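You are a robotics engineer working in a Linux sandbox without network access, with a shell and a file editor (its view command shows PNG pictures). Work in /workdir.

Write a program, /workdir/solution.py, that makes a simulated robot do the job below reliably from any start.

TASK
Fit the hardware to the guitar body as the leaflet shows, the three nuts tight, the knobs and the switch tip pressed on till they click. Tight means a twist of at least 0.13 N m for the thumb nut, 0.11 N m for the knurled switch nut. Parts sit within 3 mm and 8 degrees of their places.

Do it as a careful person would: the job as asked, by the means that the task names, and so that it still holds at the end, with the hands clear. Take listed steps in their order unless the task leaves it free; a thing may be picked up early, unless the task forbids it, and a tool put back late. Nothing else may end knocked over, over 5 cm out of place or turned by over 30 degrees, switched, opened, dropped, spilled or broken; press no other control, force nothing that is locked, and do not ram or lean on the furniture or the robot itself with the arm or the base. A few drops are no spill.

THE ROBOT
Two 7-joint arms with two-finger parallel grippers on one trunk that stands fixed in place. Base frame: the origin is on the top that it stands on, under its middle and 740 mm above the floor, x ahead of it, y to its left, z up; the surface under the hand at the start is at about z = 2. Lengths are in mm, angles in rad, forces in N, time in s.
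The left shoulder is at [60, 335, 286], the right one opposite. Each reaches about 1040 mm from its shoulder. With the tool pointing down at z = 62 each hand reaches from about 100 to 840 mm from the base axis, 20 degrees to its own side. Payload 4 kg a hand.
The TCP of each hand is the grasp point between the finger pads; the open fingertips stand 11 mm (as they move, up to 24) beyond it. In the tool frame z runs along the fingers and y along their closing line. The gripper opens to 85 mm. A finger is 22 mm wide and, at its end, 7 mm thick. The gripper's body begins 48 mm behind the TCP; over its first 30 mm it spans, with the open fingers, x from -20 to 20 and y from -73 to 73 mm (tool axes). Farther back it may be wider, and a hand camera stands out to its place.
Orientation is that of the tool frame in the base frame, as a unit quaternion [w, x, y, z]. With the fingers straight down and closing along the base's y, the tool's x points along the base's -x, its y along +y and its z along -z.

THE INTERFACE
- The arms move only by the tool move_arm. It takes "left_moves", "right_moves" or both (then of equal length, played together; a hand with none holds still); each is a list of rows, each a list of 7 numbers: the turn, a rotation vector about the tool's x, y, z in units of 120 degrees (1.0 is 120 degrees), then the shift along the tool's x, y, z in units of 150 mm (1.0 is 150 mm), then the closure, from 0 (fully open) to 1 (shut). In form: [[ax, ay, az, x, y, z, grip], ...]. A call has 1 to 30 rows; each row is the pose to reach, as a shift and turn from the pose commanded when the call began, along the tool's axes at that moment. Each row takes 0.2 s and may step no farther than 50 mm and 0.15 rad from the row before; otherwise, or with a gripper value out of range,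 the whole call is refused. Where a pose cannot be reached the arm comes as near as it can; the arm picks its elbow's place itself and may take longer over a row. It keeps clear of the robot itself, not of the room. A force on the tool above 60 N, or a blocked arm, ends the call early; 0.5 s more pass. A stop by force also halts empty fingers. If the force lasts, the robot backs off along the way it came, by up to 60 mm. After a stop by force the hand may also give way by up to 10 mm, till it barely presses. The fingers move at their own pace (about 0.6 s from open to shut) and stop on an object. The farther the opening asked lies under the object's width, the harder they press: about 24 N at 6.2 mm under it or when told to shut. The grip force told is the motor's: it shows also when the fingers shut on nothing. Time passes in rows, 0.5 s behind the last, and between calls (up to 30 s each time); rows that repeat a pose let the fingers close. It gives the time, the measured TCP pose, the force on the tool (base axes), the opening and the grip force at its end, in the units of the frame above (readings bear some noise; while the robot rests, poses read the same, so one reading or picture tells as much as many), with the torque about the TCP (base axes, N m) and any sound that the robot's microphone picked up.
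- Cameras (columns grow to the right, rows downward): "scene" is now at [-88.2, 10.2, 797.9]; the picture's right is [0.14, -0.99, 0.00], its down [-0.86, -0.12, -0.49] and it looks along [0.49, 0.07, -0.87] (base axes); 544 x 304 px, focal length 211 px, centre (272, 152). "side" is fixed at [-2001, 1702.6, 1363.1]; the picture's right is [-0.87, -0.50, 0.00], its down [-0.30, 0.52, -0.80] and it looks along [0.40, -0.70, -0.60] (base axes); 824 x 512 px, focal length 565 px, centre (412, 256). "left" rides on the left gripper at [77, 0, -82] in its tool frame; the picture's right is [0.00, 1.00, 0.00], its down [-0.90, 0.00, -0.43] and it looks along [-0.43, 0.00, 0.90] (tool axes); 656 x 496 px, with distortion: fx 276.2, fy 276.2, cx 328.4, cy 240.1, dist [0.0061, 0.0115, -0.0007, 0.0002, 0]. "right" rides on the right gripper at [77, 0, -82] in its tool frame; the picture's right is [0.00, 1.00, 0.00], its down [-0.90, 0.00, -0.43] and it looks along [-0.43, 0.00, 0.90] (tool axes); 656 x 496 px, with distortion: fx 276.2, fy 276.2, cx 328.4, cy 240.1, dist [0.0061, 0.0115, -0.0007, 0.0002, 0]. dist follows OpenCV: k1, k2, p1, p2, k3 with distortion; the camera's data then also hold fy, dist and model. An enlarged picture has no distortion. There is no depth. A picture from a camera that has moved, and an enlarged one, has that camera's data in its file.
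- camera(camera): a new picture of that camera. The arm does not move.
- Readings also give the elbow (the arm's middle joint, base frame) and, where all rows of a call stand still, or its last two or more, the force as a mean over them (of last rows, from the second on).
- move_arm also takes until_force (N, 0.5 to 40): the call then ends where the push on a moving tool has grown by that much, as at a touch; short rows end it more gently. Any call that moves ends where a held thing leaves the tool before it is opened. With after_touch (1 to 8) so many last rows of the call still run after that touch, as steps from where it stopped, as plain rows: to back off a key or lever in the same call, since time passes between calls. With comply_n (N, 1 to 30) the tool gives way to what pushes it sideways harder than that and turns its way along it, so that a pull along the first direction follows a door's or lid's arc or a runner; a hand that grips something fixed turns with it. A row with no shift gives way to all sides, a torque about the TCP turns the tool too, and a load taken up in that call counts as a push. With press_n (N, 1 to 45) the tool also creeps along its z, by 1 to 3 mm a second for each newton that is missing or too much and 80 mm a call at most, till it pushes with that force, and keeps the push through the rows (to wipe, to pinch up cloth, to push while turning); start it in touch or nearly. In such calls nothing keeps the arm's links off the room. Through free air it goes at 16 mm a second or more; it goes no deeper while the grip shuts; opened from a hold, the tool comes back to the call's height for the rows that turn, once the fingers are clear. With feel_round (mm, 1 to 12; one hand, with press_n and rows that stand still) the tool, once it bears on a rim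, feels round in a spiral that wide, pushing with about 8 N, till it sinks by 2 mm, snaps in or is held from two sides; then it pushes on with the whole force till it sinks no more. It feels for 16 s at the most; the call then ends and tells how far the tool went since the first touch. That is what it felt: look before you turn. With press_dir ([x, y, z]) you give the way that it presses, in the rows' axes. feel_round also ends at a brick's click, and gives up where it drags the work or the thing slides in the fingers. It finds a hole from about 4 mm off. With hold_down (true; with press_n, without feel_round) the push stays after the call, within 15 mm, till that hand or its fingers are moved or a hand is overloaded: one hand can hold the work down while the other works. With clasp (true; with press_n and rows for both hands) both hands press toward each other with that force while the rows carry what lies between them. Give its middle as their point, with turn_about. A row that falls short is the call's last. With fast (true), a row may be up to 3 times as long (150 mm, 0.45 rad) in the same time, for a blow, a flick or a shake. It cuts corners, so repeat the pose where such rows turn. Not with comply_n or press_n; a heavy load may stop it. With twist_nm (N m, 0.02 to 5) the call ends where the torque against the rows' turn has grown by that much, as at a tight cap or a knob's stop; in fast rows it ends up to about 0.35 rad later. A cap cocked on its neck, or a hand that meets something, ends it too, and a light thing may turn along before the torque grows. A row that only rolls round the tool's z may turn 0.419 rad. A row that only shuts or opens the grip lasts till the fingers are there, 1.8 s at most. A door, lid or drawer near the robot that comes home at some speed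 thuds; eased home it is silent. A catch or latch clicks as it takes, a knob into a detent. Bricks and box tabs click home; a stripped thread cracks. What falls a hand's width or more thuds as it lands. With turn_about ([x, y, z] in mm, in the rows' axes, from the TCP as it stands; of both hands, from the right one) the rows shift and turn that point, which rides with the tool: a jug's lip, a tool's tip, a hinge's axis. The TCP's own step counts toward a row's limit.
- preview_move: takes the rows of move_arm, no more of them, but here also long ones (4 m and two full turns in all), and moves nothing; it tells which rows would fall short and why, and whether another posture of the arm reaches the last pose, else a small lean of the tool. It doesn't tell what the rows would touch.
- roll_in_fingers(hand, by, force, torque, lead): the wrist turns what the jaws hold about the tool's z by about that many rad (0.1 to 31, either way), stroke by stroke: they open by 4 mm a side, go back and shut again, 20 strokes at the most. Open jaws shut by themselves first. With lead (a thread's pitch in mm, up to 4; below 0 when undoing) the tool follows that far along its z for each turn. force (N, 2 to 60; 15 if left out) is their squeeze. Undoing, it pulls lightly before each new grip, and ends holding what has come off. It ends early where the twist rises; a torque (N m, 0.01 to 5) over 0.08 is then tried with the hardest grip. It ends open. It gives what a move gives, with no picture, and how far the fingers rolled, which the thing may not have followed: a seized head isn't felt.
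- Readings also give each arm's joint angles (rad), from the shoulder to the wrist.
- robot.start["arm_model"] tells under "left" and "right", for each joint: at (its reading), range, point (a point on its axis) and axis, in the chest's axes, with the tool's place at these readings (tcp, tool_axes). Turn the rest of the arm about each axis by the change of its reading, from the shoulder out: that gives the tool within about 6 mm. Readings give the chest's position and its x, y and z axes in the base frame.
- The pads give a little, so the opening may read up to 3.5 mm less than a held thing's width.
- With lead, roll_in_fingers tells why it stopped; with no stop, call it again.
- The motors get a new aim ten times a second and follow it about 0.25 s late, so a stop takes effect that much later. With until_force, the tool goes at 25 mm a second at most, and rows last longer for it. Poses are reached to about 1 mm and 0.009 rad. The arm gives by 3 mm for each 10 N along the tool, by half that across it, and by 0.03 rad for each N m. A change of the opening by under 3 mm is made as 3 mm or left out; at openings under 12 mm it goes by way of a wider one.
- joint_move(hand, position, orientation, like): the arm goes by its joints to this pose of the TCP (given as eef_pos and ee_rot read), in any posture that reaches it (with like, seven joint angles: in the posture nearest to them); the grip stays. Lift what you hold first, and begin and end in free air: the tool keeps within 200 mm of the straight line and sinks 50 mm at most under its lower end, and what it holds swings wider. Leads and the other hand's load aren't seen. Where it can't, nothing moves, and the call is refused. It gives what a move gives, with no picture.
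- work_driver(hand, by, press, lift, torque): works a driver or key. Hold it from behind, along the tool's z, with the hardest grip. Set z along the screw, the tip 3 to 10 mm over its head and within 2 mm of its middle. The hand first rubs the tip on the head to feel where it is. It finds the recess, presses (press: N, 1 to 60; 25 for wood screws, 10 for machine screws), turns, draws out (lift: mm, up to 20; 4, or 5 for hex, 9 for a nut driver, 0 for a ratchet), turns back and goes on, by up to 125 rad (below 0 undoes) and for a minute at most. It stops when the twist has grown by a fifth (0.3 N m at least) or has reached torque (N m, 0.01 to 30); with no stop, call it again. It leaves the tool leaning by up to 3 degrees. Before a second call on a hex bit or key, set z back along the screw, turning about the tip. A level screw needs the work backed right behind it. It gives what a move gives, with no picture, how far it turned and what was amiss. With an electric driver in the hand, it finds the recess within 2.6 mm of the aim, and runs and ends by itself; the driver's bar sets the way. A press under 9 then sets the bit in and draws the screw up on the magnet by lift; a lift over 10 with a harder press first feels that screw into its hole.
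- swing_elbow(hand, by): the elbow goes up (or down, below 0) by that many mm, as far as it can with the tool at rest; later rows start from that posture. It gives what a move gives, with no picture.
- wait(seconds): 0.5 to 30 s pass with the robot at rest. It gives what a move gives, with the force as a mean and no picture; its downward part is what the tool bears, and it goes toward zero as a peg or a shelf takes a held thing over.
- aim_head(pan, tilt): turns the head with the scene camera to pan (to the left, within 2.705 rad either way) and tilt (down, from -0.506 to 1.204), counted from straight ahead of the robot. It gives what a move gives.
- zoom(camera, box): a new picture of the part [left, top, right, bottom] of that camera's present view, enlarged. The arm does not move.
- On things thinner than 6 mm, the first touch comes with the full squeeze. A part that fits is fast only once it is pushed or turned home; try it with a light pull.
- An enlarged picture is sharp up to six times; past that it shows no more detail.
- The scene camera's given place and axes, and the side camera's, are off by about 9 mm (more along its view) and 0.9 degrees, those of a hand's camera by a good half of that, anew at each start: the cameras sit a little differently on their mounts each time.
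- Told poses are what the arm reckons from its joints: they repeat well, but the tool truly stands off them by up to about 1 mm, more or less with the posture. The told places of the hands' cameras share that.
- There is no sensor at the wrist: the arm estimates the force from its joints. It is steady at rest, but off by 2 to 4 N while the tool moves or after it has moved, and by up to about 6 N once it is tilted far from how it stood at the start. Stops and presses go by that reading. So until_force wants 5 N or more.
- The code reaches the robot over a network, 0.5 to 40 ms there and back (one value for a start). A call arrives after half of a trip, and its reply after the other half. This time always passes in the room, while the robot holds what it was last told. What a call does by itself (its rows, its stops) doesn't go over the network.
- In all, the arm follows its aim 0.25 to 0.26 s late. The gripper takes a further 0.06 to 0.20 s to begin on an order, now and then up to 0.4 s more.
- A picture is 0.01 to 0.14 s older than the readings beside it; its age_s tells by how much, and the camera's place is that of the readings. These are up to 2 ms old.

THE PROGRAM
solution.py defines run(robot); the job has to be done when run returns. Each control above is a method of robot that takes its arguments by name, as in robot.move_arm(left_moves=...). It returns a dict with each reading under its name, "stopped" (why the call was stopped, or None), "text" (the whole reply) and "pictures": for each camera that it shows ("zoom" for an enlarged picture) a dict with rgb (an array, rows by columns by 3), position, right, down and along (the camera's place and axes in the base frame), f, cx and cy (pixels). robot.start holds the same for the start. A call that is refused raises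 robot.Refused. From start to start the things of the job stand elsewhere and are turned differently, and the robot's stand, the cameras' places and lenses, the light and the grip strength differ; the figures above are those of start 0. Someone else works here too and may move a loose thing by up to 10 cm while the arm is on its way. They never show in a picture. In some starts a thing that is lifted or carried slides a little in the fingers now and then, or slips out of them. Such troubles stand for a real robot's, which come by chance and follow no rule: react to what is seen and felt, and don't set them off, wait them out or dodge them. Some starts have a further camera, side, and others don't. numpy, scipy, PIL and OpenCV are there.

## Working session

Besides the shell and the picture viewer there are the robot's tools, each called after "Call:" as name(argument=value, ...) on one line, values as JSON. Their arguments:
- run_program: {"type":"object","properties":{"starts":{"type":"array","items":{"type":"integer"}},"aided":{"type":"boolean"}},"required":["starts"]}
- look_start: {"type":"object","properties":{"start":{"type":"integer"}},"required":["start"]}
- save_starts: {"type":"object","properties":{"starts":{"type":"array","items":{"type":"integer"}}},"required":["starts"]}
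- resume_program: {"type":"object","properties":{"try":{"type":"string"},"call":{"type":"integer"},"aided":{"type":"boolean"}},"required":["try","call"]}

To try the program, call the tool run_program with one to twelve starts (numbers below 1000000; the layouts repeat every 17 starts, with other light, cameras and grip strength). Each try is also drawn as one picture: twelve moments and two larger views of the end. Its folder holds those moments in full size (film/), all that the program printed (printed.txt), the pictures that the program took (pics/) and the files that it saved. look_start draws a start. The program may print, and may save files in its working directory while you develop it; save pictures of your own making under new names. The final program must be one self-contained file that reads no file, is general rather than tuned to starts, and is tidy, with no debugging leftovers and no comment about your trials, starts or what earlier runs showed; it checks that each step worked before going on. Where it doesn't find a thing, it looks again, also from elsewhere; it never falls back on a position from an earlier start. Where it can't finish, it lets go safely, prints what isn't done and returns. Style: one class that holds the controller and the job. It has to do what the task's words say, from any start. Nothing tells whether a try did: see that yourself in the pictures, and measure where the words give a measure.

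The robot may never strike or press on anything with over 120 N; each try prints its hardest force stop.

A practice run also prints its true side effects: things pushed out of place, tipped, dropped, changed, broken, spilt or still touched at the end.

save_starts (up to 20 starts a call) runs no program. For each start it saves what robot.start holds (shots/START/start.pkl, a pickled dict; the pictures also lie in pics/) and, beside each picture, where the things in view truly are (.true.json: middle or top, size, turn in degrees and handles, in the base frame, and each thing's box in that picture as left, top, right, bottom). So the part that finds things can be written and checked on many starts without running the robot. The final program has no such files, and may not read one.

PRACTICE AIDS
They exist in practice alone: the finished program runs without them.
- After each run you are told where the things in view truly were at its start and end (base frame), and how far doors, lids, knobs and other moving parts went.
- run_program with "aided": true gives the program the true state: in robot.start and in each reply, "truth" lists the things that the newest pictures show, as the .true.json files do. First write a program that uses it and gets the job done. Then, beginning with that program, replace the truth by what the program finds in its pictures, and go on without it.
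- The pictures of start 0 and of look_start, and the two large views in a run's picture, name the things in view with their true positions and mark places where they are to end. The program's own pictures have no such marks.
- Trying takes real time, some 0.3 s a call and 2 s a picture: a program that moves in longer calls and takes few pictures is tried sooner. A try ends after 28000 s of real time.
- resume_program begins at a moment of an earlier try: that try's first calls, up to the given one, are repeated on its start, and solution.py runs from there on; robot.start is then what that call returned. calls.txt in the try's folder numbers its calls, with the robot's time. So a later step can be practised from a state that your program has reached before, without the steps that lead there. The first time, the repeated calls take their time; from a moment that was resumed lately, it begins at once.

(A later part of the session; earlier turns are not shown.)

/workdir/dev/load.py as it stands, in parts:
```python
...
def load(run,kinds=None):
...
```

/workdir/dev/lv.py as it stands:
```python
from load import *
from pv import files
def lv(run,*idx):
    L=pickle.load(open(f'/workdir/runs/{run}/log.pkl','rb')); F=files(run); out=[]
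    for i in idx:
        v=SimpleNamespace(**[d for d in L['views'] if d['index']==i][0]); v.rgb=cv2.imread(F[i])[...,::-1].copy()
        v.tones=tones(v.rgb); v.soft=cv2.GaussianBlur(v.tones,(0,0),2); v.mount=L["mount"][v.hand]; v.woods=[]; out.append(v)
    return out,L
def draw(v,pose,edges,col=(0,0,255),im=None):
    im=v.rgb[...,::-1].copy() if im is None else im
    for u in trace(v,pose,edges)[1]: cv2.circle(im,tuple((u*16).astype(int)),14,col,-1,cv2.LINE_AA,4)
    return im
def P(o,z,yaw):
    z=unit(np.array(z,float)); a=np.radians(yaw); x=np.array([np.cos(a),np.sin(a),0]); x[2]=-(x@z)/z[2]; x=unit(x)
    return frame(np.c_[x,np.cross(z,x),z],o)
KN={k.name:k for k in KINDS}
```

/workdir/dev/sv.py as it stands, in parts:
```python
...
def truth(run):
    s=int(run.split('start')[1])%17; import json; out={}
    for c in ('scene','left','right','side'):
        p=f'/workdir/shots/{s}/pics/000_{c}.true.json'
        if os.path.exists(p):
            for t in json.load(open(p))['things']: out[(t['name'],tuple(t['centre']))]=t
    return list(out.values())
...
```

Call:
run_program(starts=[392,393,397,400,401], aided=true)

```text
start 392: the program ran to its end; ended at 2264 s after 877 calls; force stops 0; side effects: none; picture: runs/024_start392/film.png
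truly, at the start (base frame, mm): guitar body middle [329.0, 201.0, 37.0], turned -86.0 degrees; humbucker middle [216.0, -102.0, 23.0], turned 124.0 degrees; pickup ring middle [405.0, -74.0, 22.0], turned -91.0 degrees; bridge post middle [579.0, 629.0, 16.0], turned 47.0 degrees; humbucker middle [388.0, -231.0, 13.0], turned 73.0 degrees; pickup ring middle [358.0, -148.0, 22.0], turned -113.0 degrees; bridge middle [150.0, 466.0, 7.0], turned -125.0 degrees; tailpiece middle [534.0, 538.0, 20.0], turned 62.0 degrees; switch ring middle [505.0, -80.0, 27.0], turned -91.0 degrees; thumb nut middle [423.0, 505.0, 24.0], turned 58.0 degrees; black volume knob middle [463.0, 637.0, 9.0], turned 12.0 degrees; cream tone knob middle [199.0, 645.0, 9.0], turned 94.0 degrees; thumb nut middle [394.0, 559.0, 24.0], turned -98.0 degrees; black volume knob middle [295.0, 631.0, 9.0], turned -86.0 degrees; cream tone knob middle [484.0, 440.0, 11.0], turned 10.0 degrees; knurled switch nut middle [583.0, -140.0, 4.0], turned 11.0 degrees
truly, at the end (base frame, mm): guitar body middle [329.0, 201.0, 37.0], turned -85.0 degrees; humbucker middle [336.0, 121.0, 45.0], turned -85.0 degrees; pickup ring middle [337.0, 120.0, 50.0], turned -85.0 degrees; bridge post middle [288.0, 260.0, 48.0], turned 10.0 degrees; humbucker middle [328.0, 219.0, 45.0], turned 94.0 degrees; pickup ring middle [328.0, 219.0, 50.0], turned -86.0 degrees; bridge middle [325.0, 263.0, 61.0], turned 94.0 degrees; tailpiece middle [320.0, 308.0, 53.0], turned -86.0 degrees; thumb nut middle [362.0, 312.0, 66.0], turned -1.0 degrees; black volume knob middle [234.0, 314.0, 57.0], turned -43.0 degrees; cream tone knob middle [192.0, 282.0, 57.0], turned -17.0 degrees; thumb nut middle [280.0, 305.0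, 66.0], turned 139.0 degrees; black volume knob middle [233.0, 253.0, 57.0], turned -168.0 degrees; cream tone knob middle [209.0, 350.0, 57.0], turned 157.0 degrees; valve shield middle [287.0, 816.0, 56.0], turned -90.0 degrees; pilot jewel middle [241.0, 802.0, 38.0], turned -90.0 degrees
thumb nut: it is not home yet
All parts are fitted.

start 393: the program ran to its end; ended at 2261 s after 958 calls; force stops 0; side effects: none; picture: runs/024_start393/film.png
truly, at the start (base frame, mm): guitar body middle [365.0, 7.0, 37.0], turned -90.0 degrees; humbucker middle [573.0, -394.0, 13.0], turned 163.0 degrees; pickup ring middle [394.0, -315.0, 22.0], turned 46.0 degrees; bridge post middle [547.0, 440.0, 16.0], turned 68.0 degrees; humbucker middle [153.0, -198.0, 13.0], turned 97.0 degrees; pickup ring middle [389.0, -426.0, 14.0], turned 143.0 degrees; bridge post middle [596.0, 260.0, 16.0], turned -37.0 degrees; bridge middle [337.0, 457.0, 7.0], turned 98.0 degrees; tailpiece middle [533.0, 289.0, 21.0], turned 31.0 degrees; switch ring middle [503.0, -276.0, 27.0], turned -89.0 degrees; thumb nut middle [459.0, 416.0, 6.0], turned -31.0 degrees; black volume knob middle [266.0, 422.0, 9.0], turned -14.0 degrees; cream tone knob middle [204.0, 396.0, 9.0], turned -17.0 degrees; black volume knob middle [273.0, 277.0, 27.0], turned -95.0 degrees; cream tone knob middle [311.0, 330.0, 27.0], turned -84.0 degrees; knurled switch nut middle [603.0, -265.0, 4.0], turned -37.0 degrees
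truly, at the end (base frame, mm): guitar body middle [365.0, 6.0, 37.0], turned -90.0 degrees; humbucker middle [365.0, -75.0, 45.0], turned -90.0 degrees; pickup ring middle [365.0, 24.0, 50.0], turned 90.0 degrees; bridge post middle [328.0, 68.0, 48.0], turned -5.0 degrees; humbucker middle [365.0, 24.0, 45.0], turned 90.0 degrees; pickup ring middle [365.0, -75.0, 50.0], turned 90.0 degrees; bridge post middle [402.0, 68.0, 48.0], turned 169.0 degrees; bridge middle [366.0, 68.0, 61.0], turned 90.0 degrees; tailpiece middle [366.0, 114.0, 53.0], turned -90.0 degrees; switch ring middle [457.0, -113.0, 47.0], turned -64.0 degrees; thumb nut middle [406.0, 114.0, 66.0], turned 24.0 degrees; black volume knob middle [279.0, 126.0, 57.0], turned 65.0 degrees; cream tone knob middle [257.0, 164.0, 57.0], turned -67.0 degrees; black volume knob middle [273.0, 66.0, 57.0], turned -101.0 degrees; cream tone knob middle [235.0, 98.0, 57.0], turned -143.0 degrees; valve shield middle [287.0, 616.0, 56.0], turned -90.0 degrees
knurled switch nut: it is no longer where it was
All parts are fitted.

start 397: the program ran to its end; ended at 3792 s after 1775 calls; force stops 12, the hardest at 87 N; side effects: va filter tipped; va shield0 tipped; va shield1 tipped; va filter was pushed out of place; va shield0 was pushed out of place; va shield1 was pushed out of place; picture: runs/024_start397/film.png
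truly, at the start (base frame, mm): guitar body middle [348.0, 104.0, 37.0], turned -91.0 degrees; humbucker middle [600.0, -143.0, 13.0], turned -90.0 degrees; pickup ring middle [115.0, -210.0, 16.0], turned 165.0 degrees; bridge post middle [609.0, 373.0, 16.0], turned 18.0 degrees; humbucker middle [195.0, -225.0, 31.0], turned 2.0 degrees; pickup ring middle [474.0, -268.0, 4.0], turned 93.0 degrees; bridge post middle [658.0, 411.0, 16.0], turned 12.0 degrees; bridge middle [310.0, 527.0, 17.0], turned 64.0 degrees; tailpiece middle [533.0, 346.0, 11.0], turned -90.0 degrees; switch ring middle [388.0, -212.0, 27.0], turned -93.0 degrees; thumb nut middle [368.0, 351.0, 6.0], turned -76.0 degrees; black volume knob middle [377.0, 571.0, 9.0], turned 171.0 degrees; cream tone knob middle [403.0, 422.0, 27.0], turned -161.0 degrees; thumb nut middle [495.0, 430.0, 24.0], turned 124.0 degrees; black volume knob middle [203.0, 469.0, 9.0], turned -70.0 degrees; cream tone knob middle [253.0, 383.0, 27.0], turned 150.0 degrees
truly, at the end (base frame, mm): guitar body middle [348.0, 104.0, 37.0], turned -91.0 degrees; humbucker middle [347.0, 24.0, 45.0], turned 89.0 degrees; pickup ring middle [347.0, 24.0, 50.0], turned -91.0 degrees; bridge post middle [590.0, 389.0, 8.0], turned 5.0 degrees; humbucker middle [348.0, 122.0, 45.0], turned 89.0 degrees; pickup ring middle [349.0, 122.0, 50.0], turned 89.0 degrees; bridge post middle [657.0, 537.0, 8.0], turned 4.0 degrees; bridge middle [310.0, 527.0, 17.0], turned 64.0 degrees; tailpiece middle [531.0, 358.0, 11.0], turned -90.0 degrees; switch ring middle [439.0, -15.0, 47.0], turned -68.0 degrees; thumb nut middle [368.0, 351.0, 6.0], turned -76.0 degrees; black volume knob middle [377.0, 571.0, 9.0], turned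 171.0 degrees; cream tone knob middle [403.0, 422.0, 27.0], turned -161.0 degrees; thumb nut middle [495.0, 430.0, 24.0], turned 124.0 degrees; black volume knob middle [203.0, 469.0, 9.0], turned -70.0 degrees; cream tone knob middle [253.0, 383.0, 27.0], turned 150.0 degrees
bridge post: the hand met something on its way
bridge post: the hand met something on its way
bridge post: the hand met something on its way
bridge post: the hand met something on its way
bridge post: the hand met something on its way
bridge post: the hand met something on its way
bridge post: the hand met something on its way
bridge post: there is no room for the fingers
bridge post: there is no room for the fingers
bridge post: the hand met something on its way
bridge post: the hand met something on its way
bridge post: the hand met something on its way
bridge post: the hand met something on its way
bridge post: the hand met something on its way
bridge post: the hand met something on its way
wivel(hand) > 1 and len(poses) > 6 and not self.held[hand]) or not self.passable(hand, poses):
                                                                                 ~~~~~~~~~~~~~^^^^^^^^^^^^^
  File "solution.py", line 1044, in passable
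    and "fall short" not in self.robot.preview_move(**self.rows(hand, some, winding))["text"])
                            ~~~~~~~~~~~~~~~~~~~~~~~^^^^^^^^^^^^^^^^^^^^^^^^^^^^^^^^^^
  File "solution.py", line 1895, in g
    if s.t>6200 or s.nz>480: raise Abort('too long')
                             ^^^^^^^^^^^^^^^^^^^^^^^
<run_path>.Abort: too long

start 400: the program ran to its end; ended at 2482 s after 1045 calls; force stops 0; side effects: none; picture: runs/024_start400/film.png
truly, at the start (base frame, mm): guitar body middle [364.0, 7.0, 37.0], turned -90.0 degrees; humbucker middle [253.0, -332.0, 31.0], turned 3.0 degrees; pickup ring middle [319.0, -239.0, 17.0], turned -88.0 degrees; bridge post middle [434.0, 243.0, 16.0], turned 95.0 degrees; humbucker middle [587.0, -338.0, 13.0], turned -156.0 degrees; pickup ring middle [419.0, -427.0, 14.0], turned -7.0 degrees; bridge post middle [292.0, 253.0, 9.0], turned 173.0 degrees; bridge middle [354.0, 458.0, 7.0], turned -94.0 degrees; tailpiece middle [482.0, 379.0, 25.0], turned 15.0 degrees; switch ring middle [474.0, -281.0, 27.0], turned -89.0 degrees; thumb nut middle [340.0, 317.0, 24.0], turned 25.0 degrees; black volume knob middle [355.0, 270.0, 27.0], turned 91.0 degrees; thumb nut middle [427.0, 342.0, 24.0], turned 96.0 degrees; black volume knob middle [326.0, 399.0, 27.0], turned -31.0 degrees; switch tip middle [330.0, -429.0, 6.0], turned -76.0 degrees; pickup board middle [366.0, -319.0, 16.0], turned -89.0 degrees
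truly, at the end (base frame, mm): guitar body middle [364.0, 7.0, 37.0], turned -90.0 degrees; humbucker middle [365.0, -74.0, 45.0], turned 90.0 degrees; pickup ring middle [365.0, -74.0, 50.0], turned -90.0 degrees; bridge post middle [327.0, 68.0, 48.0], turned 142.0 degrees; humbucker middle [364.0, 24.0, 45.0], turned -90.0 degrees; pickup ring middle [364.0, 24.0, 50.0], turned 91.0 degrees; bridge post middle [401.0, 68.0, 48.0], turned 27.0 degrees; bridge middle [364.0, 68.0, 61.0], turned -90.0 degrees; tailpiece middle [364.0, 114.0, 53.0], turned 90.0 degrees; switch ring middle [457.0, -112.0, 47.0], turned -72.0 degrees; thumb nut middle [405.0, 115.0, 66.0], turned -26.0 degrees; black volume knob middle [273.0, 66.0, 57.0], turned 83.0 degrees; cream tone knob middle [256.0, 164.0, 57.0], turned -60.0 degrees; thumb nut middle [323.0, 114.0, 66.0], turned 43.0 degrees; black volume knob middle [278.0, 126.0, 57.0], turned -85.0 degrees; cream tone knob middle [234.0, 98.0, 57.0], turned 147.0 degrees
pickup ring: it slipped out of the fingers
pickup ring: it slipped out of the fingers
pickup ring: it slipped out of the fingers
bridge post: it slipped out of the fingers
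knurled switch nut: it is not home yet
cream tone knob: it slipped out of the fingers
All parts are fitted.

start 401: the program ran to its end; ended at 794 s after 418 calls; force stops 0; side effects: none; picture: runs/024_start401/film.png
truly, at the start (base frame, mm): guitar body middle [357.0, -90.0, 37.0], turned -93.0 degrees; humbucker middle [326.0, -332.0, 20.0], turned 89.0 degrees; pickup ring middle [155.0, -385.0, 4.0], turned 173.0 degrees; bridge post middle [368.0, 375.0, 16.0], turned 65.0 degrees; humbucker middle [431.0, -417.0, 31.0], turned 72.0 degrees; pickup ring middle [455.0, -525.0, 22.0], turned -155.0 degrees; bridge post middle [375.0, 334.0, 16.0], turned -25.0 degrees; bridge middle [567.0, 223.0, 7.0], turned -31.0 degrees; tailpiece middle [433.0, 349.0, 17.0], turned 3.0 degrees; switch ring middle [550.0, -431.0, 27.0], turned -98.0 degrees; thumb nut middle [477.0, 240.0, 24.0], turned -16.0 degrees; cream tone knob middle [308.0, 153.0, 11.0], turned 173.0 degrees; thumb nut middle [259.0, 345.0, 6.0], turned -83.0 degrees; knurled switch nut middle [576.0, -323.0, 4.0], turned 175.0 degrees; switch tip middle [540.0, -465.0, 24.0], turned 62.0 degrees; pickup board middle [438.0, -451.0, 16.0], turned -98.0 degrees
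truly, at the end (base frame, mm): guitar body middle [357.0, -90.0, 37.0], turned -93.0 degrees; humbucker middle [353.0, -171.0, 45.0], turned -93.0 degrees; pickup ring middle [155.0, -385.0, 4.0], turned 173.0 degrees; bridge post middle [368.0, 375.0, 16.0], turned 65.0 degrees; humbucker middle [359.0, -73.0, 45.0], turned 87.0 degrees; pickup ring middle [359.0, -73.0, 50.0], turned -93.0 degrees; bridge post middle [375.0, 334.0, 16.0], turned -25.0 degrees; bridge middle [567.0, 223.0, 7.0], turned -31.0 degrees; tailpiece middle [433.0, 349.0, 17.0], turned 3.0 degrees; switch ring middle [550.0, -431.0, 27.0], turned -98.0 degrees; thumb nut middle [477.0, 240.0, 24.0], turned -16.0 degrees; cream tone knob middle [308.0, 153.0, 11.0], turned 173.0 degrees; thumb nut middle [259.0, 345.0, 6.0], turned -83.0 degrees; knurled switch nut middle [576.0, -323.0, 4.0], turned 175.0 degrees; switch tip middle [540.0, -465.0, 24.0], turned 61.0 degrees; amp chassis middle [338.0, 770.0, 59.0], turned -90.0 degrees
pickup ring: the arm cannot get there
pickup ring: the arm cannot get there
pickup ring: the arm cannot get there
pickup ring: the arm cannot get there
pickup ring: the arm cannot get there
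pickup ring: the arm cannot get there
pickup ring: the arm cannot get there
pickup ring: the arm cannot get there
pickup ring: the arm cannot get there
pickup ring: the arm cannot get there
pickup ring: the arm cannot get there
pickup ring: the arm cannot get there
pickup ring: the arm cannot get there
pickup ring: the arm cannot get there
pickup ring: the arm cannot get there
pickup ring: the arm cannot get there
Not fitted: pickup ring, switch ring, bridge post, bridge post, tailpiece, bridge, knurled switch nut, thumb nut, thumb nut, switch tip, cream tone knob, cream tone knob, black volume knob, black volume knob
```

```bash
cd /workdir/dev; cat sl.sh; grep -n "^attempt" /workdir/runs/024_start401/log.txt | head -8; awk '/^attempt \[step3\]/{c++} c>=1 && c<=3' /workdir/runs/024_start401/log.txt | cut -c1-330 | head -70
```

```text
#!/bin/bash
# short log: sl.sh RUN [from-regex] [lines]
sed -n "/${2:-^attempt}/,\$p" /workdir/runs/$1/log.txt | grep -vE "^ *(find_pose|seat_of|pick \[|plan \[|take_stock|examine \[|pic |unwind|refit|PREVIEW|TEXT|locate_place|insert|check_grip|= <|= \{kind|bear_down|screw_down|press_home|inspect \[|= True|= False|set_down)|joint_move|move_arm \w+ \[\] .*STOP=None \{\}|STOP=None \{\}|STOP=None \{'stops so far[^,]*,[^,]*\}" | sed -E "s/,? ?'stopped in row[^}]*\}/}/; s/stopped in row [0-9]+ \((left|right) hand\): //; s/the force on the tool changed by as much as was asked[^{]*/FORCE /; s/; the command[^{]*/ /; s/M\[[^]]*\] //; s/merit=[0-9.]* //; s/^ +/ /; s/, /,/g; s/  +/ /g; s/'stops so far': '[^']*'//; s/'the (left|right) tool went since the first touch'/went/" | cut -c1-${4:-230} | head -${3:-100}
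188:attempt [step0] #232 t498.2 cpu134
227:attempt [step1] #261 t540.7 cpu138
247:attempt [step1] #284 t586.3 cpu147
265:attempt [step1] #305 t636.3 cpu154
304:attempt [step2] #333 t676.7 cpu157
341:attempt [step3] #361 t715.8 cpu160
352:attempt [step3] #368 t741.7 cpu162
362:attempt [step3] #371 t744.0 cpu163
attempt [step3] #361 t715.8 cpu160
 plan [step3] #361 t715.8 cpu160
  = {part={kind=pickup ring pose=<[ 154.86 -384.68   -0.22] z[-0.01 -0.01  1.  ] yaw172.97> merit=372.816 share=0.882} hand=left width=4 pose=<[ 176.52 -383.64   26.26] z[-0.02 -0.16 -0.99] yaw82.92> gap=1.8 direct=False cost=10.189}
 pick [{part={kind=pickup ring pose=<[ 154.86 -384.68   -0.22] z[-0.01 -0.01  1.  ] yaw172.97> merit=372.816 share=0.882} hand=left width=4 pose=<[ 176.52 -383.64   26.26] z[-0.02 -0.16 -0.99] yaw82.92> gap=1.8 direct=False cost=10.189}] #361 t715.8 cpu161
  unwind [right -1.25] = None
  #366 joint_move left [left [204.948 -106.533 340.] [-0. 0.811 -0.585 -0.] [1.25 0.38 0 1.25 0 1.5 0]] -> t740.0 [204.8, -106.5, 339.6] F[1.5, 0.1, -1.0] M[-0.11, 0.36, -0.08] w84.8 STOP=None {}
  unwind [left -1.25] = None
  PREVIEW 27 left hand would fall short: row 21, 22, 23, 24, 25, 26, 27 (row 21: the arm would meet the robot's body; short by 8.0 mm and 0.07 rad; no clear posture reaches the last pose from here; it does with the tool turned by [-0.314, 0.401, -0.07] rad about 
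  FLY failed left <[ 176.35 -383.62   62.26] z[-0.02 -0.16 -0.99] yaw82.92> strain 9.411646040026937 at <[ 204.89 -105.56  339.33] z[-0.    0.01 -1.  ] yaw-71.61> [1.222, 0.363, -0.04, 1.306, 0.016, 1.48, -0.01]
  !! the arm cannot get there
 !! the arm cannot get there
attempt [step3] #368 t741.7 cpu162
 plan [step3] #368 t741.7 cpu162
  = {part={kind=pickup ring pose=<[ 154.86 -384.68   -0.22] z[-0.01 -0.01  1.  ] yaw172.97> merit=372.816 share=0.882} hand=left width=4 pose=<[ 176.52 -383.64   26.26] z[-0.02 -0.16 -0.99] yaw82.92> gap=1.8 direct=False cost=17.212}
 pick [{part={kind=pickup ring pose=<[ 154.86 -384.68   -0.22] z[-0.01 -0.01  1.  ] yaw172.97> merit=372.816 share=0.882} hand=left width=4 pose=<[ 176.52 -383.64   26.26] z[-0.02 -0.16 -0.99] yaw82.92> gap=1.8 direct=False cost=17.212}] #368 t741.7 cpu163
  PREVIEW 27 left hand would fall short: row 21, 22, 23, 24, 25, 26, 27 (row 21: the arm would meet the robot's body; short by 8.0 mm and 0.07 rad; no clear posture reaches the last pose from here; it does with the tool turned by [-0.314, 0.401, -0.07] rad about 
  unwind [left -1.25] = None
  PREVIEW 27 left hand would fall short: row 21, 22, 23, 24, 25, 26, 27 (row 21: the arm would meet the robot's body; short by 8.0 mm and 0.07 rad; no clear posture reaches the last pose from here; it does with the tool turned by [-0.314, 0.401, -0.07] rad about 
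  FLY failed left <[ 176.35 -383.62   62.26] z[-0.02 -0.16 -0.99] yaw82.92> strain 16.411646040026937 at <[ 205.39 -106.26  340.63] z[-0.   -0.01 -1.  ] yaw-71.61> [1.216, 0.354, -0.04, 1.312, 0.01, 1.468, -0.007]
  !! the arm cannot get there
 !! the arm cannot get there
attempt [step3] #371 t744.0 cpu163
 plan [step3] #371 t744.0 cpu163
  = {part={kind=pickup ring pose=<[ 154.86 -384.68   -0.22] z[-0.01 -0.01  1.  ] yaw172.97> merit=372.816 share=0.882} hand=left width=4 pose=<[ 176.52 -383.64   26.26] z[-0.02 -0.16 -0.99] yaw82.92> gap=1.8 direct=False cost=25.109}
 pick [{part={kind=pickup ring pose=<[ 154.86 -384.68   -0.22] z[-0.01 -0.01  1.  ] yaw172.97> merit=372.816 share=0.882} hand=left width=4 pose=<[ 176.52 -383.64   26.26] z[-0.02 -0.16 -0.99] yaw82.92> gap=1.8 direct=False cost=25.109}] #371 t744.0 cpu163
  PREVIEW 27 left hand would fall short: row 21, 22, 23, 24, 25, 26, 27 (row 21: the arm would meet the robot's body; short by 8.0 mm and 0.07 rad; no clear posture reaches the last pose from here; it does with the tool turned by [-0.314, 0.401, -0.07] rad about 
  unwind [left -1.25] = None
  PREVIEW 27 left hand would fall short: row 21, 22, 23, 24, 25, 26, 27 (row 21: the arm would meet the robot's body; short by 8.0 mm and 0.07 rad; no clear posture reaches the last pose from here; it does with the tool turned by [-0.314, 0.401, -0.07] rad about 
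  FLY failed left <[ 176.35 -383.62   62.26] z[-0.02 -0.16 -0.99] yaw82.92> strain 23.411646040026937 at <[ 205.39 -106.36  340.63] z[-0.   -0.01 -1.  ] yaw-71.61> [1.218, 0.354, -0.04, 1.312, 0.01, 1.468, -0.007]
  !! the arm cannot get there
 !! the arm cannot get there
```

View /workdir/runs/024_start397/film.png

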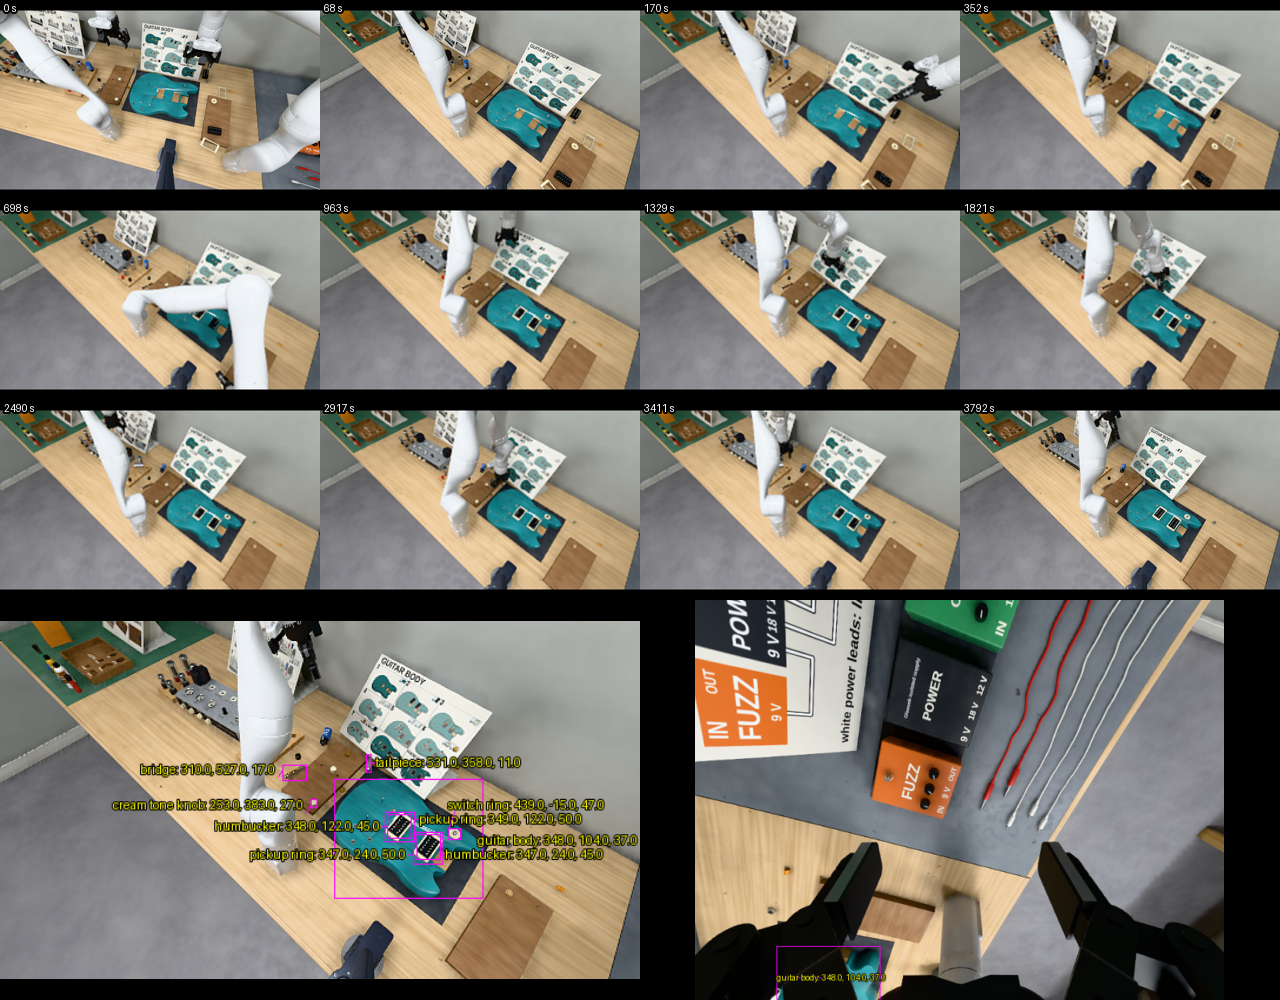

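```bash
cd /workdir/dev; grep -m1 "leaflet <" /workdir/runs/024_start397/log.txt | cut -c1-400; awk '/^attempt \[step5\]/{c++} c>=1 && c<=4' /workdir/runs/024_start397/log.txt | grep -v "find_pose" | sed -E 's/merit=[0-9.]+ //g' | cut -c1-300 | head -90
```

```text
   body <[347.23 122.14  45.9 ] z[ 0. -0.  1.] yaw-90.67> boards [<[373.78 435.26  -0.  ] z[-0. -0.  1.] yaw0.01> <[ 275.8 -241.5   -0. ] z[0. 0. 1.] yaw-3.29>] leaflet <[536. 110.   0.] z[0. 0. 1.] yaw-1.00>
attempt [step5] #406 t793.9 cpu156
 plan [step5] #406 t793.9 cpu156
  = {part={kind=bridge post pose=<[656.99 411.06   0.97] z[-0.01  0.01  1.  ] yaw144.48> share=0.632} hand=left width=17.6 pose=<[656.49 411.42  40.48] z[ 0.01 -0.01 -1.  ] yaw84.48> gap=6. direct=True cost=0.404}
 pick [{part={kind=bridge post pose=<[656.99 411.06   0.97] z[-0.01  0.01  1.  ] yaw144.48> share=0.632} hand=left width=17.6 pose=<[656.49 411.42  40.48] z[ 0.01 -0.01 -1.  ] yaw84.48> gap=6. direct=True cost=0.404}] #406 t793.9 cpu160
  #408 move_arm left [] -> t802.6 [603.1, 335.6, 148.0] F[-2.3, -0.5, 4.2] M[0.08, -0.04, -0.18] w85.6 STOP=stopped in row 18 (left hand): the force on the tool passed its limit at 60 N (the readings are {}
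  !! the hand met something on its way
 !! the hand met something on its way
attempt [step5] #409 t803.5 cpu160
 plan [step5] #409 t803.5 cpu160
  = {part={kind=bridge post pose=<[656.99 411.06   0.97] z[-0.01  0.01  1.  ] yaw144.48> share=0.632} hand=left width=17.6 pose=<[656.49 411.42  40.48] z[ 0.01 -0.01 -1.  ] yaw129.48> gap=6. direct=True cost=0.496}
 pick [{part={kind=bridge post pose=<[656.99 411.06   0.97] z[-0.01  0.01  1.  ] yaw144.48> share=0.632} hand=left width=17.6 pose=<[656.49 411.42  40.48] z[ 0.01 -0.01 -1.  ] yaw129.48> gap=6. direct=True cost=0.496}] #409 t803.5 cpu163
  #411 move_arm left [] -> t809.0 [620.2, 345.7, 166.4] F[-2.7, -0.4, 5.7] M[0.15, -0.02, 0.21] w85.2 STOP=stopped in row 6 (left hand): the force on the tool passed its limit at 66 N (the readings are  {}
  !! the hand met something on its way
 !! the hand met something on its way
attempt [step5] #412 t809.9 cpu164
 plan [step5] #412 t809.9 cpu164
  = {part={kind=bridge post pose=<[656.99 411.06   0.97] z[-0.01  0.01  1.  ] yaw144.48> share=0.632} hand=left width=17.6 pose=<[657.56 422.34  38.78] z[-0.   -0.18 -0.98] yaw84.34> gap=6. direct=True cost=2.608}
 pick [{part={kind=bridge post pose=<[656.99 411.06   0.97] z[-0.01  0.01  1.  ] yaw144.48> share=0.632} hand=left width=17.6 pose=<[657.56 422.34  38.78] z[-0.   -0.18 -0.98] yaw84.34> gap=6. direct=True cost=2.608}] #412 t809.9 cpu166
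  #414 move_arm left [] -> t814.5 [633.8, 370.3, 182.7] F[-3.1, 0.4, 5.6] M[-0.08, -0.32, -0.23] w85.2 STOP=stopped in row 4 (left hand): the force on the tool passed its limit at 83 N (the readings are  {}
  !! the hand met something on its way
 !! the hand met something on its way
attempt [step5] #415 t815.5 cpu167
 plan [step5] #415 t815.5 cpu167
  = {part={kind=bridge post pose=<[656.99 411.06   0.97] z[-0.01  0.01  1.  ] yaw144.48> share=0.632} hand=left width=17.6 pose=<[655.33 418.4   39.15] z[ 0.07 -0.35 -0.94] yaw99.24> gap=6. direct=True cost=4.244}
 pick [{part={kind=bridge post pose=<[656.99 411.06   0.97] z[-0.01  0.01  1.  ] yaw144.48> share=0.632} hand=left width=17.6 pose=<[655.33 418.4   39.15] z[ 0.07 -0.35 -0.94] yaw99.24> gap=6. direct=True cost=4.244}] #415 t815.5 cpu170
  #417 move_arm left [] -> t820.6 [643.4, 385.1, 189.5] F[-3.2, 2.2, 2.4] M[-0.08, 0.12, -0.17] w84.9 STOP=stopped in row 4 (left hand): the force on the tool passed its limit at 68 N (the readings are  {}
  !! the hand met something on its way
 !! the hand met something on its way
```

```bash
cd /workdir/dev; grep -n "STOP=stopped.*limit" /workdir/runs/024_start397/log.txt | cut -c1-190; grep -n "^attempt" /workdir/runs/024_start397/log.txt | sed -n 5,30p; sed -n 405,412p /workdir/runs/024_start397/calls.txt | cut -c1-300; ls /workdir/runs/024_start397/film; python3 - <<'EOF'
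import json
for c in ('scene','side','left'):
    try:
        for t in json.load(open(f'/workdir/shots/6/pics/000_{c}.true.json'))['things']:
            if 'leaflet' in t['name'] or 'wall' in t['name']: print(c,t)
    except Exception as e: print(e)
EOF
```

```text
405:  #408 move_arm left [] -> t802.6 [603.1, 335.6, 148.0] F[-2.3, -0.5, 4.2] M[0.08, -0.04, -0.18] w85.6 STOP=stopped in row 18 (left hand): the force on the tool passed its limit at 60 N 
412:  #411 move_arm left [] -> t809.0 [620.2, 345.7, 166.4] F[-2.7, -0.4, 5.7] M[0.15, -0.02, 0.21] w85.2 STOP=stopped in row 6 (left hand): the force on the tool passed its limit at 66 N (t
419:  #414 move_arm left [] -> t814.5 [633.8, 370.3, 182.7] F[-3.1, 0.4, 5.6] M[-0.08, -0.32, -0.23] w85.2 STOP=stopped in row 4 (left hand): the force on the tool passed its limit at 83 N (
426:  #417 move_arm left [] -> t820.6 [643.4, 385.1, 189.5] F[-3.2, 2.2, 2.4] M[-0.08, 0.12, -0.17] w84.9 STOP=stopped in row 4 (left hand): the force on the tool passed its limit at 68 N (t
433:  #420 move_arm left [] -> t826.8 [650.0, 393.8, 200.2] F[-1.6, 1.7, 4.5] M[-0.02, -0.08, -0.11] w85.6 STOP=stopped in row 4 (left hand): the force on the tool passed its limit at 87 N (
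440:  #423 move_arm left [] -> t832.4 [651.0, 402.6, 200.7] F[-3.0, 2.5, 1.1] M[-0.16, 0.26, -0.22] w84.9 STOP=stopped in row 3 (left hand): the force on the tool passed its limit at 60 N (t
551:    #561 move_arm left [] -> t1144.0 [610.9, 546.7, 88.0] F[-0.8, -1.5, 0.3] M[0.17, 0.07, -0.04] w85.2 STOP=stopped in row 2 (left hand): the force on the tool passed its limit at 68 N 
694:     #759 move_arm left [] -> t1574.9 [694.3, 727.2, 129.4] F[-2.6, 1.2, 3.5] M[-0.1, -0.14, -0.23] w84.9 STOP=stopped in row 15 (left hand): the force on the tool passed its limit at 65
720:    #810 move_arm left [] -> t1681.0 [709.5, 734.0, 204.0] F[-6.1, 2.3, 2.1] M[-0.2, 0.07, -0.4] w84.9 STOP=stopped in row 27 (left hand): the force on the tool passed its limit at 65 N 
1198:     #1347 move_arm left [] -> t2924.6 [715.0, 653.1, 338.0] F[-3.5, 0.3, -0.6] M[-0.08, -0.02, -0.3] w85.6 STOP=stopped in row 29 (left hand): the force on the tool passed its limit at
1487:     #1680 move_arm left [] -> t3595.2 [608.2, 837.5, 111.3] F[-3.4, 1.7, 6.0] M[-0.22, 0.06, -0.01] w82.5 STOP=stopped in row 13 (left hand): the force on the tool passed its limit at 
1522:    #1744 move_arm left [] -> t3730.3 [688.6, 865.9, 228.2] F[-2.6, -0.9, 7.1] M[-0.27, 0.56, 0.16] w85.6 STOP=stopped in row 23 (left hand): the force on the tool passed its limit at 6
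327:attempt [step3] #350 t723.1 cpu149
364:attempt [step4] #378 t757.9 cpu151
401:attempt [step5] #406 t793.9 cpu156
408:attempt [step5] #409 t803.5 cpu160
415:attempt [step5] #412 t809.9 cpu164
422:attempt [step5] #415 t815.5 cpu167
429:attempt [step5] #418 t821.5 cpu170
436:attempt [step5] #421 t827.8 cpu174
443:attempt [step5] #424 t833.4 cpu178
450:attempt [step5] #427 t843.6 cpu181
455:attempt [step5] #427 t843.6 cpu186
494:attempt [step5] #469 t929.6 cpu216
556:attempt [step5] #562 t1144.9 cpu258
700:attempt [step5] #760 t1575.8 cpu349
725:attempt [step5] #811 t1681.9 cpu359
1204:attempt [step5] #1348 t2925.5 cpu883
1493:attempt [step5] #1681 t3596.2 cpu1154
1527:attempt [step5] #1745 t3731.2 cpu1174
405 793.9 s move_arm
406 793.9 s zoom
407 798.5 s preview_move
408 802.6 s move_arm
409 803.5 s move_arm
410 807.1 s preview_move
411 809.0 s move_arm
412 809.9 s move_arm
00_0s.png
01_68s.png
02_170s.png
03_352s.png
04_698s.png
05_963s.png
06_1329s.png
07_1821s.png
08_2490s.png
09_2917s.png
10_3411s.png
11_3792s.png
```

```bash
cd /workdir/dev; grep -n -B8 "kind=bridge post" /workdir/runs/024_start397/log.txt | grep -E "pic v|examined" | head -8 | cut -c1-200; grep -n "pic v" /workdir/runs/024_start397/log.txt | sed -n 9,24p | cut -c1-120
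```

```text
114-    examined TRUE [388.0, -212.0, 27.0] yaw-93.0 T0 z[26.0, 28.0] est [ 386.31 -212.16   26.59] switch ring 0.86 z[0.01 0.   1.  ]
116-   pic v43 left at [351. 497. 108.] tilt0 aimerr [-1.75  0.01 -1.92] q[-0.7  0.4 -0.2  2.1  0.1  0.6  0.8]
117-   pic v44 left at [348. 387. 106.] tilt0 aimerr [ 0.54  0.26 -0.41] q[-0.4  0.3 -0.2  2.3  0.1  0.6  0.4]
123-    examined TRUE [403.0, 422.0, 27.0] yaw-161.0 T0 z[18.0, 36.0] est [402.07 422.28  26.93] cream tone knob 0.61 z[ 0. -0.  1.]
125-   pic v45 left at [222. 474.  95.] tilt19 aimerr [ 0.04 -0.65  0.35] q[-1.3  0.5 -0.5  2.3  0.   0.7  1.8]
126-   pic v46 left at [228. 421. 138.] tilt24 aimerr [-0.04  0.68  0.31] q[-0.5  0.3 -0.5  2.3  0.4  1.   1.1]
140-   pic v49 left at [136. 543.  92.] tilt19 aimerr [-0.19  0.36 -0.35] q[-1.7  0.5 -0.3  2.2 -0.1  0.8  2.1]
141-   pic v50 left at [169. 486. 105.] tilt17 aimerr [ 0.62  0.51 -0.03] q[-1.2  0.4 -0.4  2.3  0.2  0.8  2. ]
27: pic v8 left at [ 204. -283.  357.] tilt19 aimerr [ 0.11 -0.5  -0.32] q[ 1.2  0.8 -0.9  0.6  1.   1.8  2.5]
30: pic v9 right at [ 438. -496.  408.] tilt0 aimerr [ 0.26 -0.01 -0.31] q[-0.4  0.2  0.   1.3 -0.   1.6 -1.7]
31: pic v10 right at [ 401. -124.  353.] tilt19 aimerr [ 1.35 -0.35 -0.47] q[ 0.2  0.6 -1.   1.3  0.6  1.9  1. ]
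33: pic v11 left at [249. -16. 269.] tilt19 aimerr [-1.41  0.06 -1.46] q[ 0.3  0.3 -0.7  1.8 -0.2  1.1 -1.2]
34: pic v12 left at [330.  21. 427.] tilt8 aimerr [ 0.44 -0.03 -0.16] q[ 0.4  0.2 -0.5  1.3  0.   1.5 -2. ]
35: pic v13 left at [ 338. -134.  300.] tilt25 aimerr [ 0.16  0.16 -0.19] q[ 0.9  0.6 -0.7  1.3  0.8  1.5 -1.3]
36: pic v14 left at [497. 185. 382.] tilt8 aimerr [ 1.65 -0.94 -0.4 ] q[ 0.2  0.3 -0.2  1.3  0.   1.4 -2.8]
38: pic v15 right at [133. 109. 337.] tilt24 aimerr [-0.23 -0.15  0.29] q[ 0.2  0.4 -1.3  1.7  0.1  1.   0.6]
41: pic v16 right at [298. 338. 373.] tilt26 aimerr [-0.31  0.06  1.98] q[ 1.4  0.7  0.4  0.8 -0.4  1.3 -2.4]
44: pic v17 left at [483. 568. 349.] tilt19 aimerr [-1.35 -0.24 -0.17] q[-0.8  0.7 -0.5  0.9  0.   1.9  1.1]
45: pic v18 left at [515. 480. 348.] tilt17 aimerr [-0.49  0.33 -0.02] q[-0.9  0.3 -0.8  1.5  0.4  1.2  2.1]
46: pic v19 left at [394. 643. 390.] tilt0 aimerr [ 0.55 -0.17 -0.33] q[-1.   0.4 -0.4  1.2  0.2  1.6  1.3]
48:  pic v20 left at [426. 510. 237.] tilt0 aimerr [-0.39  0.35  0.12] q[-0.8  0.4 -0.5  1.7  0.2  1.1  1. ]
49:  pic v21 left at [276. 520. 232.] tilt19 aimerr [ 0.14 -0.37  0.77] q[-1.4  0.3 -0.6  1.9 -0.   1.3  1.8]
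54:  pic v22 left at [ 312. -207.  229.] tilt19 aimerr [-1.29 -0.32 -2.88] q[ 0.7  0.6 -0.6  1.4  0.2  0.9 -0.2]
55:  pic v23 left at [ 156. -194.  232.] tilt9 aimerr [ 1.16  0.63 -0.09] q[ 1.1  0.5 -0.5  1.5  0.3  1.1 -0.6]
```

```bash
cd /workdir/dev; sed -n 443,725p /workdir/runs/024_start397/log.txt | grep -vE "find_pose|pic v|unwind|joint_move|support" | sed -E 's/merit=[0-9.]+ //g' | cut -c1-250 | head -130
```

```text
attempt [step5] #424 t833.4 cpu178
 plan [step5] #424 t833.4 cpu178
  = {part={kind=bridge post pose=<[656.99 411.06   0.97] z[-0.01  0.01  1.  ] yaw144.48> share=0.632} hand=left width=17.6 pose=<[653.97 427.01  32.9 ] z[ 0.13 -0.76 -0.63] yaw-81.30> gap=6. direct=False cost=10.446}
 pick [{part={kind=bridge post pose=<[656.99 411.06   0.97] z[-0.01  0.01  1.  ] yaw144.48> share=0.632} hand=left width=17.6 pose=<[653.97 427.01  32.9 ] z[ 0.13 -0.76 -0.63] yaw-81.30> gap=6. direct=False cost=10.446}] #424 t833.4 cpu181
  #426 move_arm left [] -> t842.5 [603.6, 433.8, 160.5] F[-1.2, 0.5, 1.2] M[0.18, -0.08, -0.03] w85.2 STOP=stopped in row 25 (left hand): the arm was blocked (hand on something outside); the commanded p {}
  !! the hand met something on its way
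 !! the hand met something on its way
attempt [step5] #427 t843.6 cpu181
 plan [step5] #427 t843.6 cpu181
 drag [{kind=bridge post pose=<[656.99 411.06   0.97] z[-0.01  0.01  1.  ] yaw144.48> share=0.632}] #427 t843.6 cpu185
  !! there is no room for the fingers
 !! there is no room for the fingers
attempt [step5] #427 t843.6 cpu186
 plan [step5] #427 t843.6 cpu186
  take_stock [[v97 v98] 3] #435 t858.2 cpu187
   examine [[626. 454.   0.] bridge post 16.] #435 t858.2 cpu188
    FLY failed left <[569.07 491.42 104.29] z[-0.08 -0.32 -0.94] yaw-58.36> strain 7.231862484222617 at <[569.34 494.84 110.24] z[-0.06 -0.31 -0.95] yaw-58.20> [-0.738, 0.935, -0.581, 1.23, 0.188, 1.236, 1.292]
     examined nothing for bridge post at [626. 454.   0.]
   examine [[548. 370.   0.] bridge post 16.] #451 t889.4 cpu198
     examined nothing for bridge post at [548. 370.   0.]
   examine [[594. 454.   0.] bridge post 16.] #460 t913.0 cpu206
     examined nothing for bridge post at [594. 454.   0.]
 drag [{kind=bridge post pose=<[607.79 373.28   1.07] z[-0.01  0.01  1.  ] yaw122.39> share=0.604}] #469 t929.6 cpu215
  !! there is no room for the fingers
 !! there is no room for the fingers
attempt [step5] #469 t929.6 cpu216
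 plan [step5] #469 t929.6 cpu216
  take_stock [[v108 v109] 3] #477 t949.3 cpu217
   examine [[658. 458.   0.] bridge post 16.] #477 t949.3 cpu218
     examined nothing for bridge post at [658. 458.   0.]
   examine [[620. 480.   0.] bridge post 16.] #483 t962.8 cpu226
     examined nothing for bridge post at [620. 480.   0.]
   examine [[674. 560.   0.] bridge post 16.] #492 t992.0 cpu235
    FLY failed left <[610.76 550.27  99.19] z[ 0.28  0.1  -0.96] yaw-0.87> strain 7.039886702604802 at <[608.77 552.7  101.72] z[ 0.28  0.1  -0.96] yaw-1.17> [-0.564, 0.717, -0.269, 1.607, 0.311, 0.553, 0.148]
     examined nothing for bridge post at [674. 560.   0.]
  take_stock [[v117 v118 v119 v120 v121 v122 v123 v124 v125 v126 v127 v128] 8] #548 t1101.7 cpu245
   examine [[698. 356.   0.] bridge post 16.] #548 t1101.7 cpu248
     examined nothing for bridge post at [698. 356.   0.]
   examine [[696. 452.   0.] bridge post 16.] #556 t1125.3 cpu257
    #561 move_arm left [] -> t1144.0 [610.9, 546.7, 88.0] F[-0.8, -1.5, 0.3] M[0.17, 0.07, -0.04] w85.2 STOP=stopped in row 2 (left hand): the force on the tool passed its limit at 68 N (the readings are  {}
    !! the hand met something on its way
   !! the hand met something on its way
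  !! the hand met something on its way
 !! the hand met something on its way
attempt [step5] #562 t1144.9 cpu258
 plan [step5] #562 t1144.9 cpu258
  take_stock [[v131 v132 v133 v134 v135 v136 v137 v138 v139 v140 v141 v142] 8] #606 t1225.1 cpu262
   examine [[652. 442.   0.] bridge post 16.] #606 t1225.1 cpu265
     examined nothing for bridge post at [652. 442.   0.]
   examine [[664. 472.   0.] bridge post 16.] #618 t1261.9 cpu271
     examined nothing for bridge post at [664. 472.   0.]
   examine [[554. 456.   0.] bridge post 16.] #627 t1277.1 cpu278
     examined nothing for bridge post at [554. 456.   0.]
   examine [[676. 422.   0.] bridge post 16.] #636 t1293.1 cpu284
     examined nothing for bridge post at [676. 422.   0.]
   examine [[570. 402.   0.] bridge post 16.] #646 t1316.2 cpu290
     examined nothing for bridge post at [570. 402.   0.]
   examine [[564. 500.   0.] bridge post 16.] #655 t1337.0 cpu297
     examined nothing for bridge post at [564. 500.   0.]
   examine [[600. 334.   0.] bridge post 16.] #664 t1355.8 cpu304
     examined nothing for bridge post at [600. 334.   0.]
   examine [[594. 378.   0.] bridge post 16.] #673 t1377.2 cpu311
     examined nothing for bridge post at [594. 378.   0.]
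  find_bench [] #683 t1403.8 cpu319
   find_boards [arr(650, 1400) arr(650, 1400)] #732 t1506.5 cpu335
    = [v179 v180 v181 v182]
   measure_body [<[340. 120.  45.] z[0. 0. 1.] yaw-92.00> [v167 v168 v169 v170 v171 v172 v173 v174 v175 v176 v177 v178]] #744 t1540.6 cpu340
     body <[347.43 121.94  46.11] z[ 0. -0.  1.] yaw-90.76> boards [<[374.44 434.77   0.  ] z[-0.  0.  1.] yaw0.15> <[317.27 671.71   0.  ] z[-0. -0.  1.] yaw0.03>] leaflet <[534. 320.   0.] z[0. 0. 1.] yaw-10.00>
   take_stock [[v167 v168 v169 v170 v171 v172 v173 v174 v175 v176 v177 v178 v179] 8] #756 t1557.5 cpu343
    examine [[742. 694.   0.] tailpiece 24.75] #756 t1557.5 cpu349
     #759 move_arm left [] -> t1574.9 [694.3, 727.2, 129.4] F[-2.6, 1.2, 3.5] M[-0.1, -0.14, -0.23] w84.9 STOP=stopped in row 15 (left hand): the force on the tool passed its limit at 65 N (the readings are {}
     !! the hand met something on its way
    !! the hand met something on its way
   !! the hand met something on its way
  !! the hand met something on its way
 !! the hand met something on its way
attempt [step5] #760 t1575.8 cpu349
 plan [step5] #760 t1575.8 cpu349
  take_stock [[v187 v188 v189 v190 v191 v192 v193 v194 v195 v196 v197 v198] 8] #808 t1669.8 cpu354
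   examine [[738. 688.   0.] tailpiece 24.75] #808 t1669.8 cpu358
    #810 move_arm left [] -> t1681.0 [709.5, 734.0, 204.0] F[-6.1, 2.3, 2.1] M[-0.2, 0.07, -0.4] w84.9 STOP=stopped in row 27 (left hand): the force on the tool passed its limit at 65 N (the readings are {}
    !! the hand met something on its way
   !! the hand met something on its way
  !! the hand met something on its way
 !! the hand met something on its way
attempt [step5] #811 t1681.9 cpu359
```

```bash
cd /workdir/dev; export OMP_NUM_THREADS=1 OPENBLAS_NUM_THREADS=1; python3 - <<'EOF'
from sv import *
for L in range(17):
    T=truth(f'x_start{L}'); b=[t for t in T if t['name']=='guitar body'][0]
    print(L,'body',b['centre'],b['yaw'],[(t['name'],t['centre'],t.get('size'),t['yaw']) for t in T if 'leaflet' in t['name']])
T=truth('x_start6')
for t in sorted(T,key=lambda t:t['centre'][1]): print(t['name'],t['centre'],t.get('size'))
EOF
grep -h -m1 "leaflet <" /workdir/runs/02[34]_*/log.txt | sed -E 's/boards.*leaflet/leaflet/' | cut -c1-200
```

```text
0 body [365.0, 7.0, 37.0] -90.0 []
1 body [329.0, 201.0, 37.0] -86.0 []
2 body [364.0, 7.0, 37.0] -90.0 []
3 body [364.0, 107.0, 37.0] -90.0 []
4 body [350.0, 51.0, 37.0] -91.0 []
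5 body [337.0, 51.0, 37.0] -87.0 [('guitar leaflet', [634.0, 62.0, 133.0], [420.0, 193.0, 265.0], -91.0)]
6 body [347.0, 104.0, 37.0] -91.0 []
7 body [365.0, 7.0, 37.0] -90.0 []
8 body [283.0, -10.0, 37.0] -1.0 []
9 body [364.0, 7.0, 37.0] -90.0 []
10 body [357.0, -90.0, 37.0] -93.0 []
11 body [364.0, 7.0, 37.0] -90.0 []
12 body [365.0, 7.0, 37.0] -90.0 [('guitar leaflet', [635.0, 12.0, 133.0], [420.0, 193.0, 265.0], -89.0)]
13 body [344.0, -7.0, 37.0] -88.0 []
14 body [220.0, -594.0, 37.0] 178.0 []
15 body [365.0, -93.0, 37.0] -90.0 []
16 body [365.0, -193.0, 37.0] -90.0 []
pickup ring [474.0, -268.0, 4.0] [47.0, 90.0, 8.0]
humbucker [195.0, -225.0, 31.0] [38.0, 70.0, 26.0]
switch ring [388.0, -212.0, 27.0] [34.0, 34.0, 2.0]
pickup ring [115.0, -210.0, 16.0] [47.0, 90.0, 8.0]
knurled switch nut [542.0, -162.0, 4.0] [19.0, 19.0, 8.0]
humbucker [600.0, -143.0, 13.0] [38.0, 70.0, 26.0]
guitar body [347.0, 104.0, 37.0] [414.0, 304.0, 70.0]
tailpiece [533.0, 347.0, 11.0] [20.0, 102.0, 14.0]
thumb nut [368.0, 351.0, 6.0] [18.0, 18.0, 12.0]
bridge post [609.0, 373.0, 16.0] [18.0, 18.0, 32.0]
cream tone knob [253.0, 383.0, 27.0] [22.0, 22.0, 18.0]
bridge post [657.0, 411.0, 16.0] [18.0, 18.0, 32.0]
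cream tone knob [403.0, 422.0, 27.0] [22.0, 22.0, 18.0]
thumb nut [495.0, 430.0, 24.0] [18.0, 18.0, 12.0]
bridge [310.0, 527.0, 17.0] [14.0, 88.0, 15.0]
black volume knob [377.0, 571.0, 9.0] [22.0, 22.0, 18.0]
   body <[364.52  25.07  45.34] z[ 0. -0.  1.] yaw-89.95> leaflet <[538.  12.   0.] z[0. 0. 1.] yaw-1.00>
   body <[350.83  67.3   46.25] z[-0.  0.  1.] yaw-90.67> leaflet <[536.  60.   0.] z[0. 0. 1.] yaw0.00>
   body <[335.83  68.36  45.61] z[ 0. -0.  1.] yaw-86.61> leaflet <[536.  64.   0.] z[0. 0. 1.] yaw-1.00>
   body <[265.6  -10.06  45.81] z[0. 0. 1.] yaw-0.84> leaflet <[538.  10.   0.] z[0. 0. 1.] yaw-1.00>
   body <[ 237.57 -594.81   44.94] z[-0. -0.  1.] yaw178.48> leaflet <[ 538. -588.    0.] z[0. 0. 1.] yaw1.00>
   body <[ 365.39 -175.93   45.17] z[ 0. -0.  1.] yaw-89.89> leaflet <[ 790. -210.    0.] z[0. 0. 1.] yaw-2.00>
   body <[328.95 218.48  45.68] z[ 0. -0.  1.] yaw-85.54> leaflet <[542. 234.   0.] z[0. 0. 1.] yaw0.00>
   body <[364.81  23.27  45.04] z[0. 0. 1.] yaw-90.04> leaflet <[536. -10.   0.] z[0. 0. 1.] yaw0.00>
   body <[347.23 122.14  45.9 ] z[ 0. -0.  1.] yaw-90.67> leaflet <[536. 110.   0.] z[0. 0. 1.] yaw-1.00>
   body <[364.57  22.97  45.31] z[ 0. -0.  1.] yaw-89.88> leaflet <[536.  30.   0.] z[0. 0. 1.] yaw-2.00>
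   body <[358.81 -73.07  45.06] z[ 0. -0.  1.] yaw-93.25> leaflet <[538. -88.   0.] z[0. 0. 1.] yaw0.00>
```

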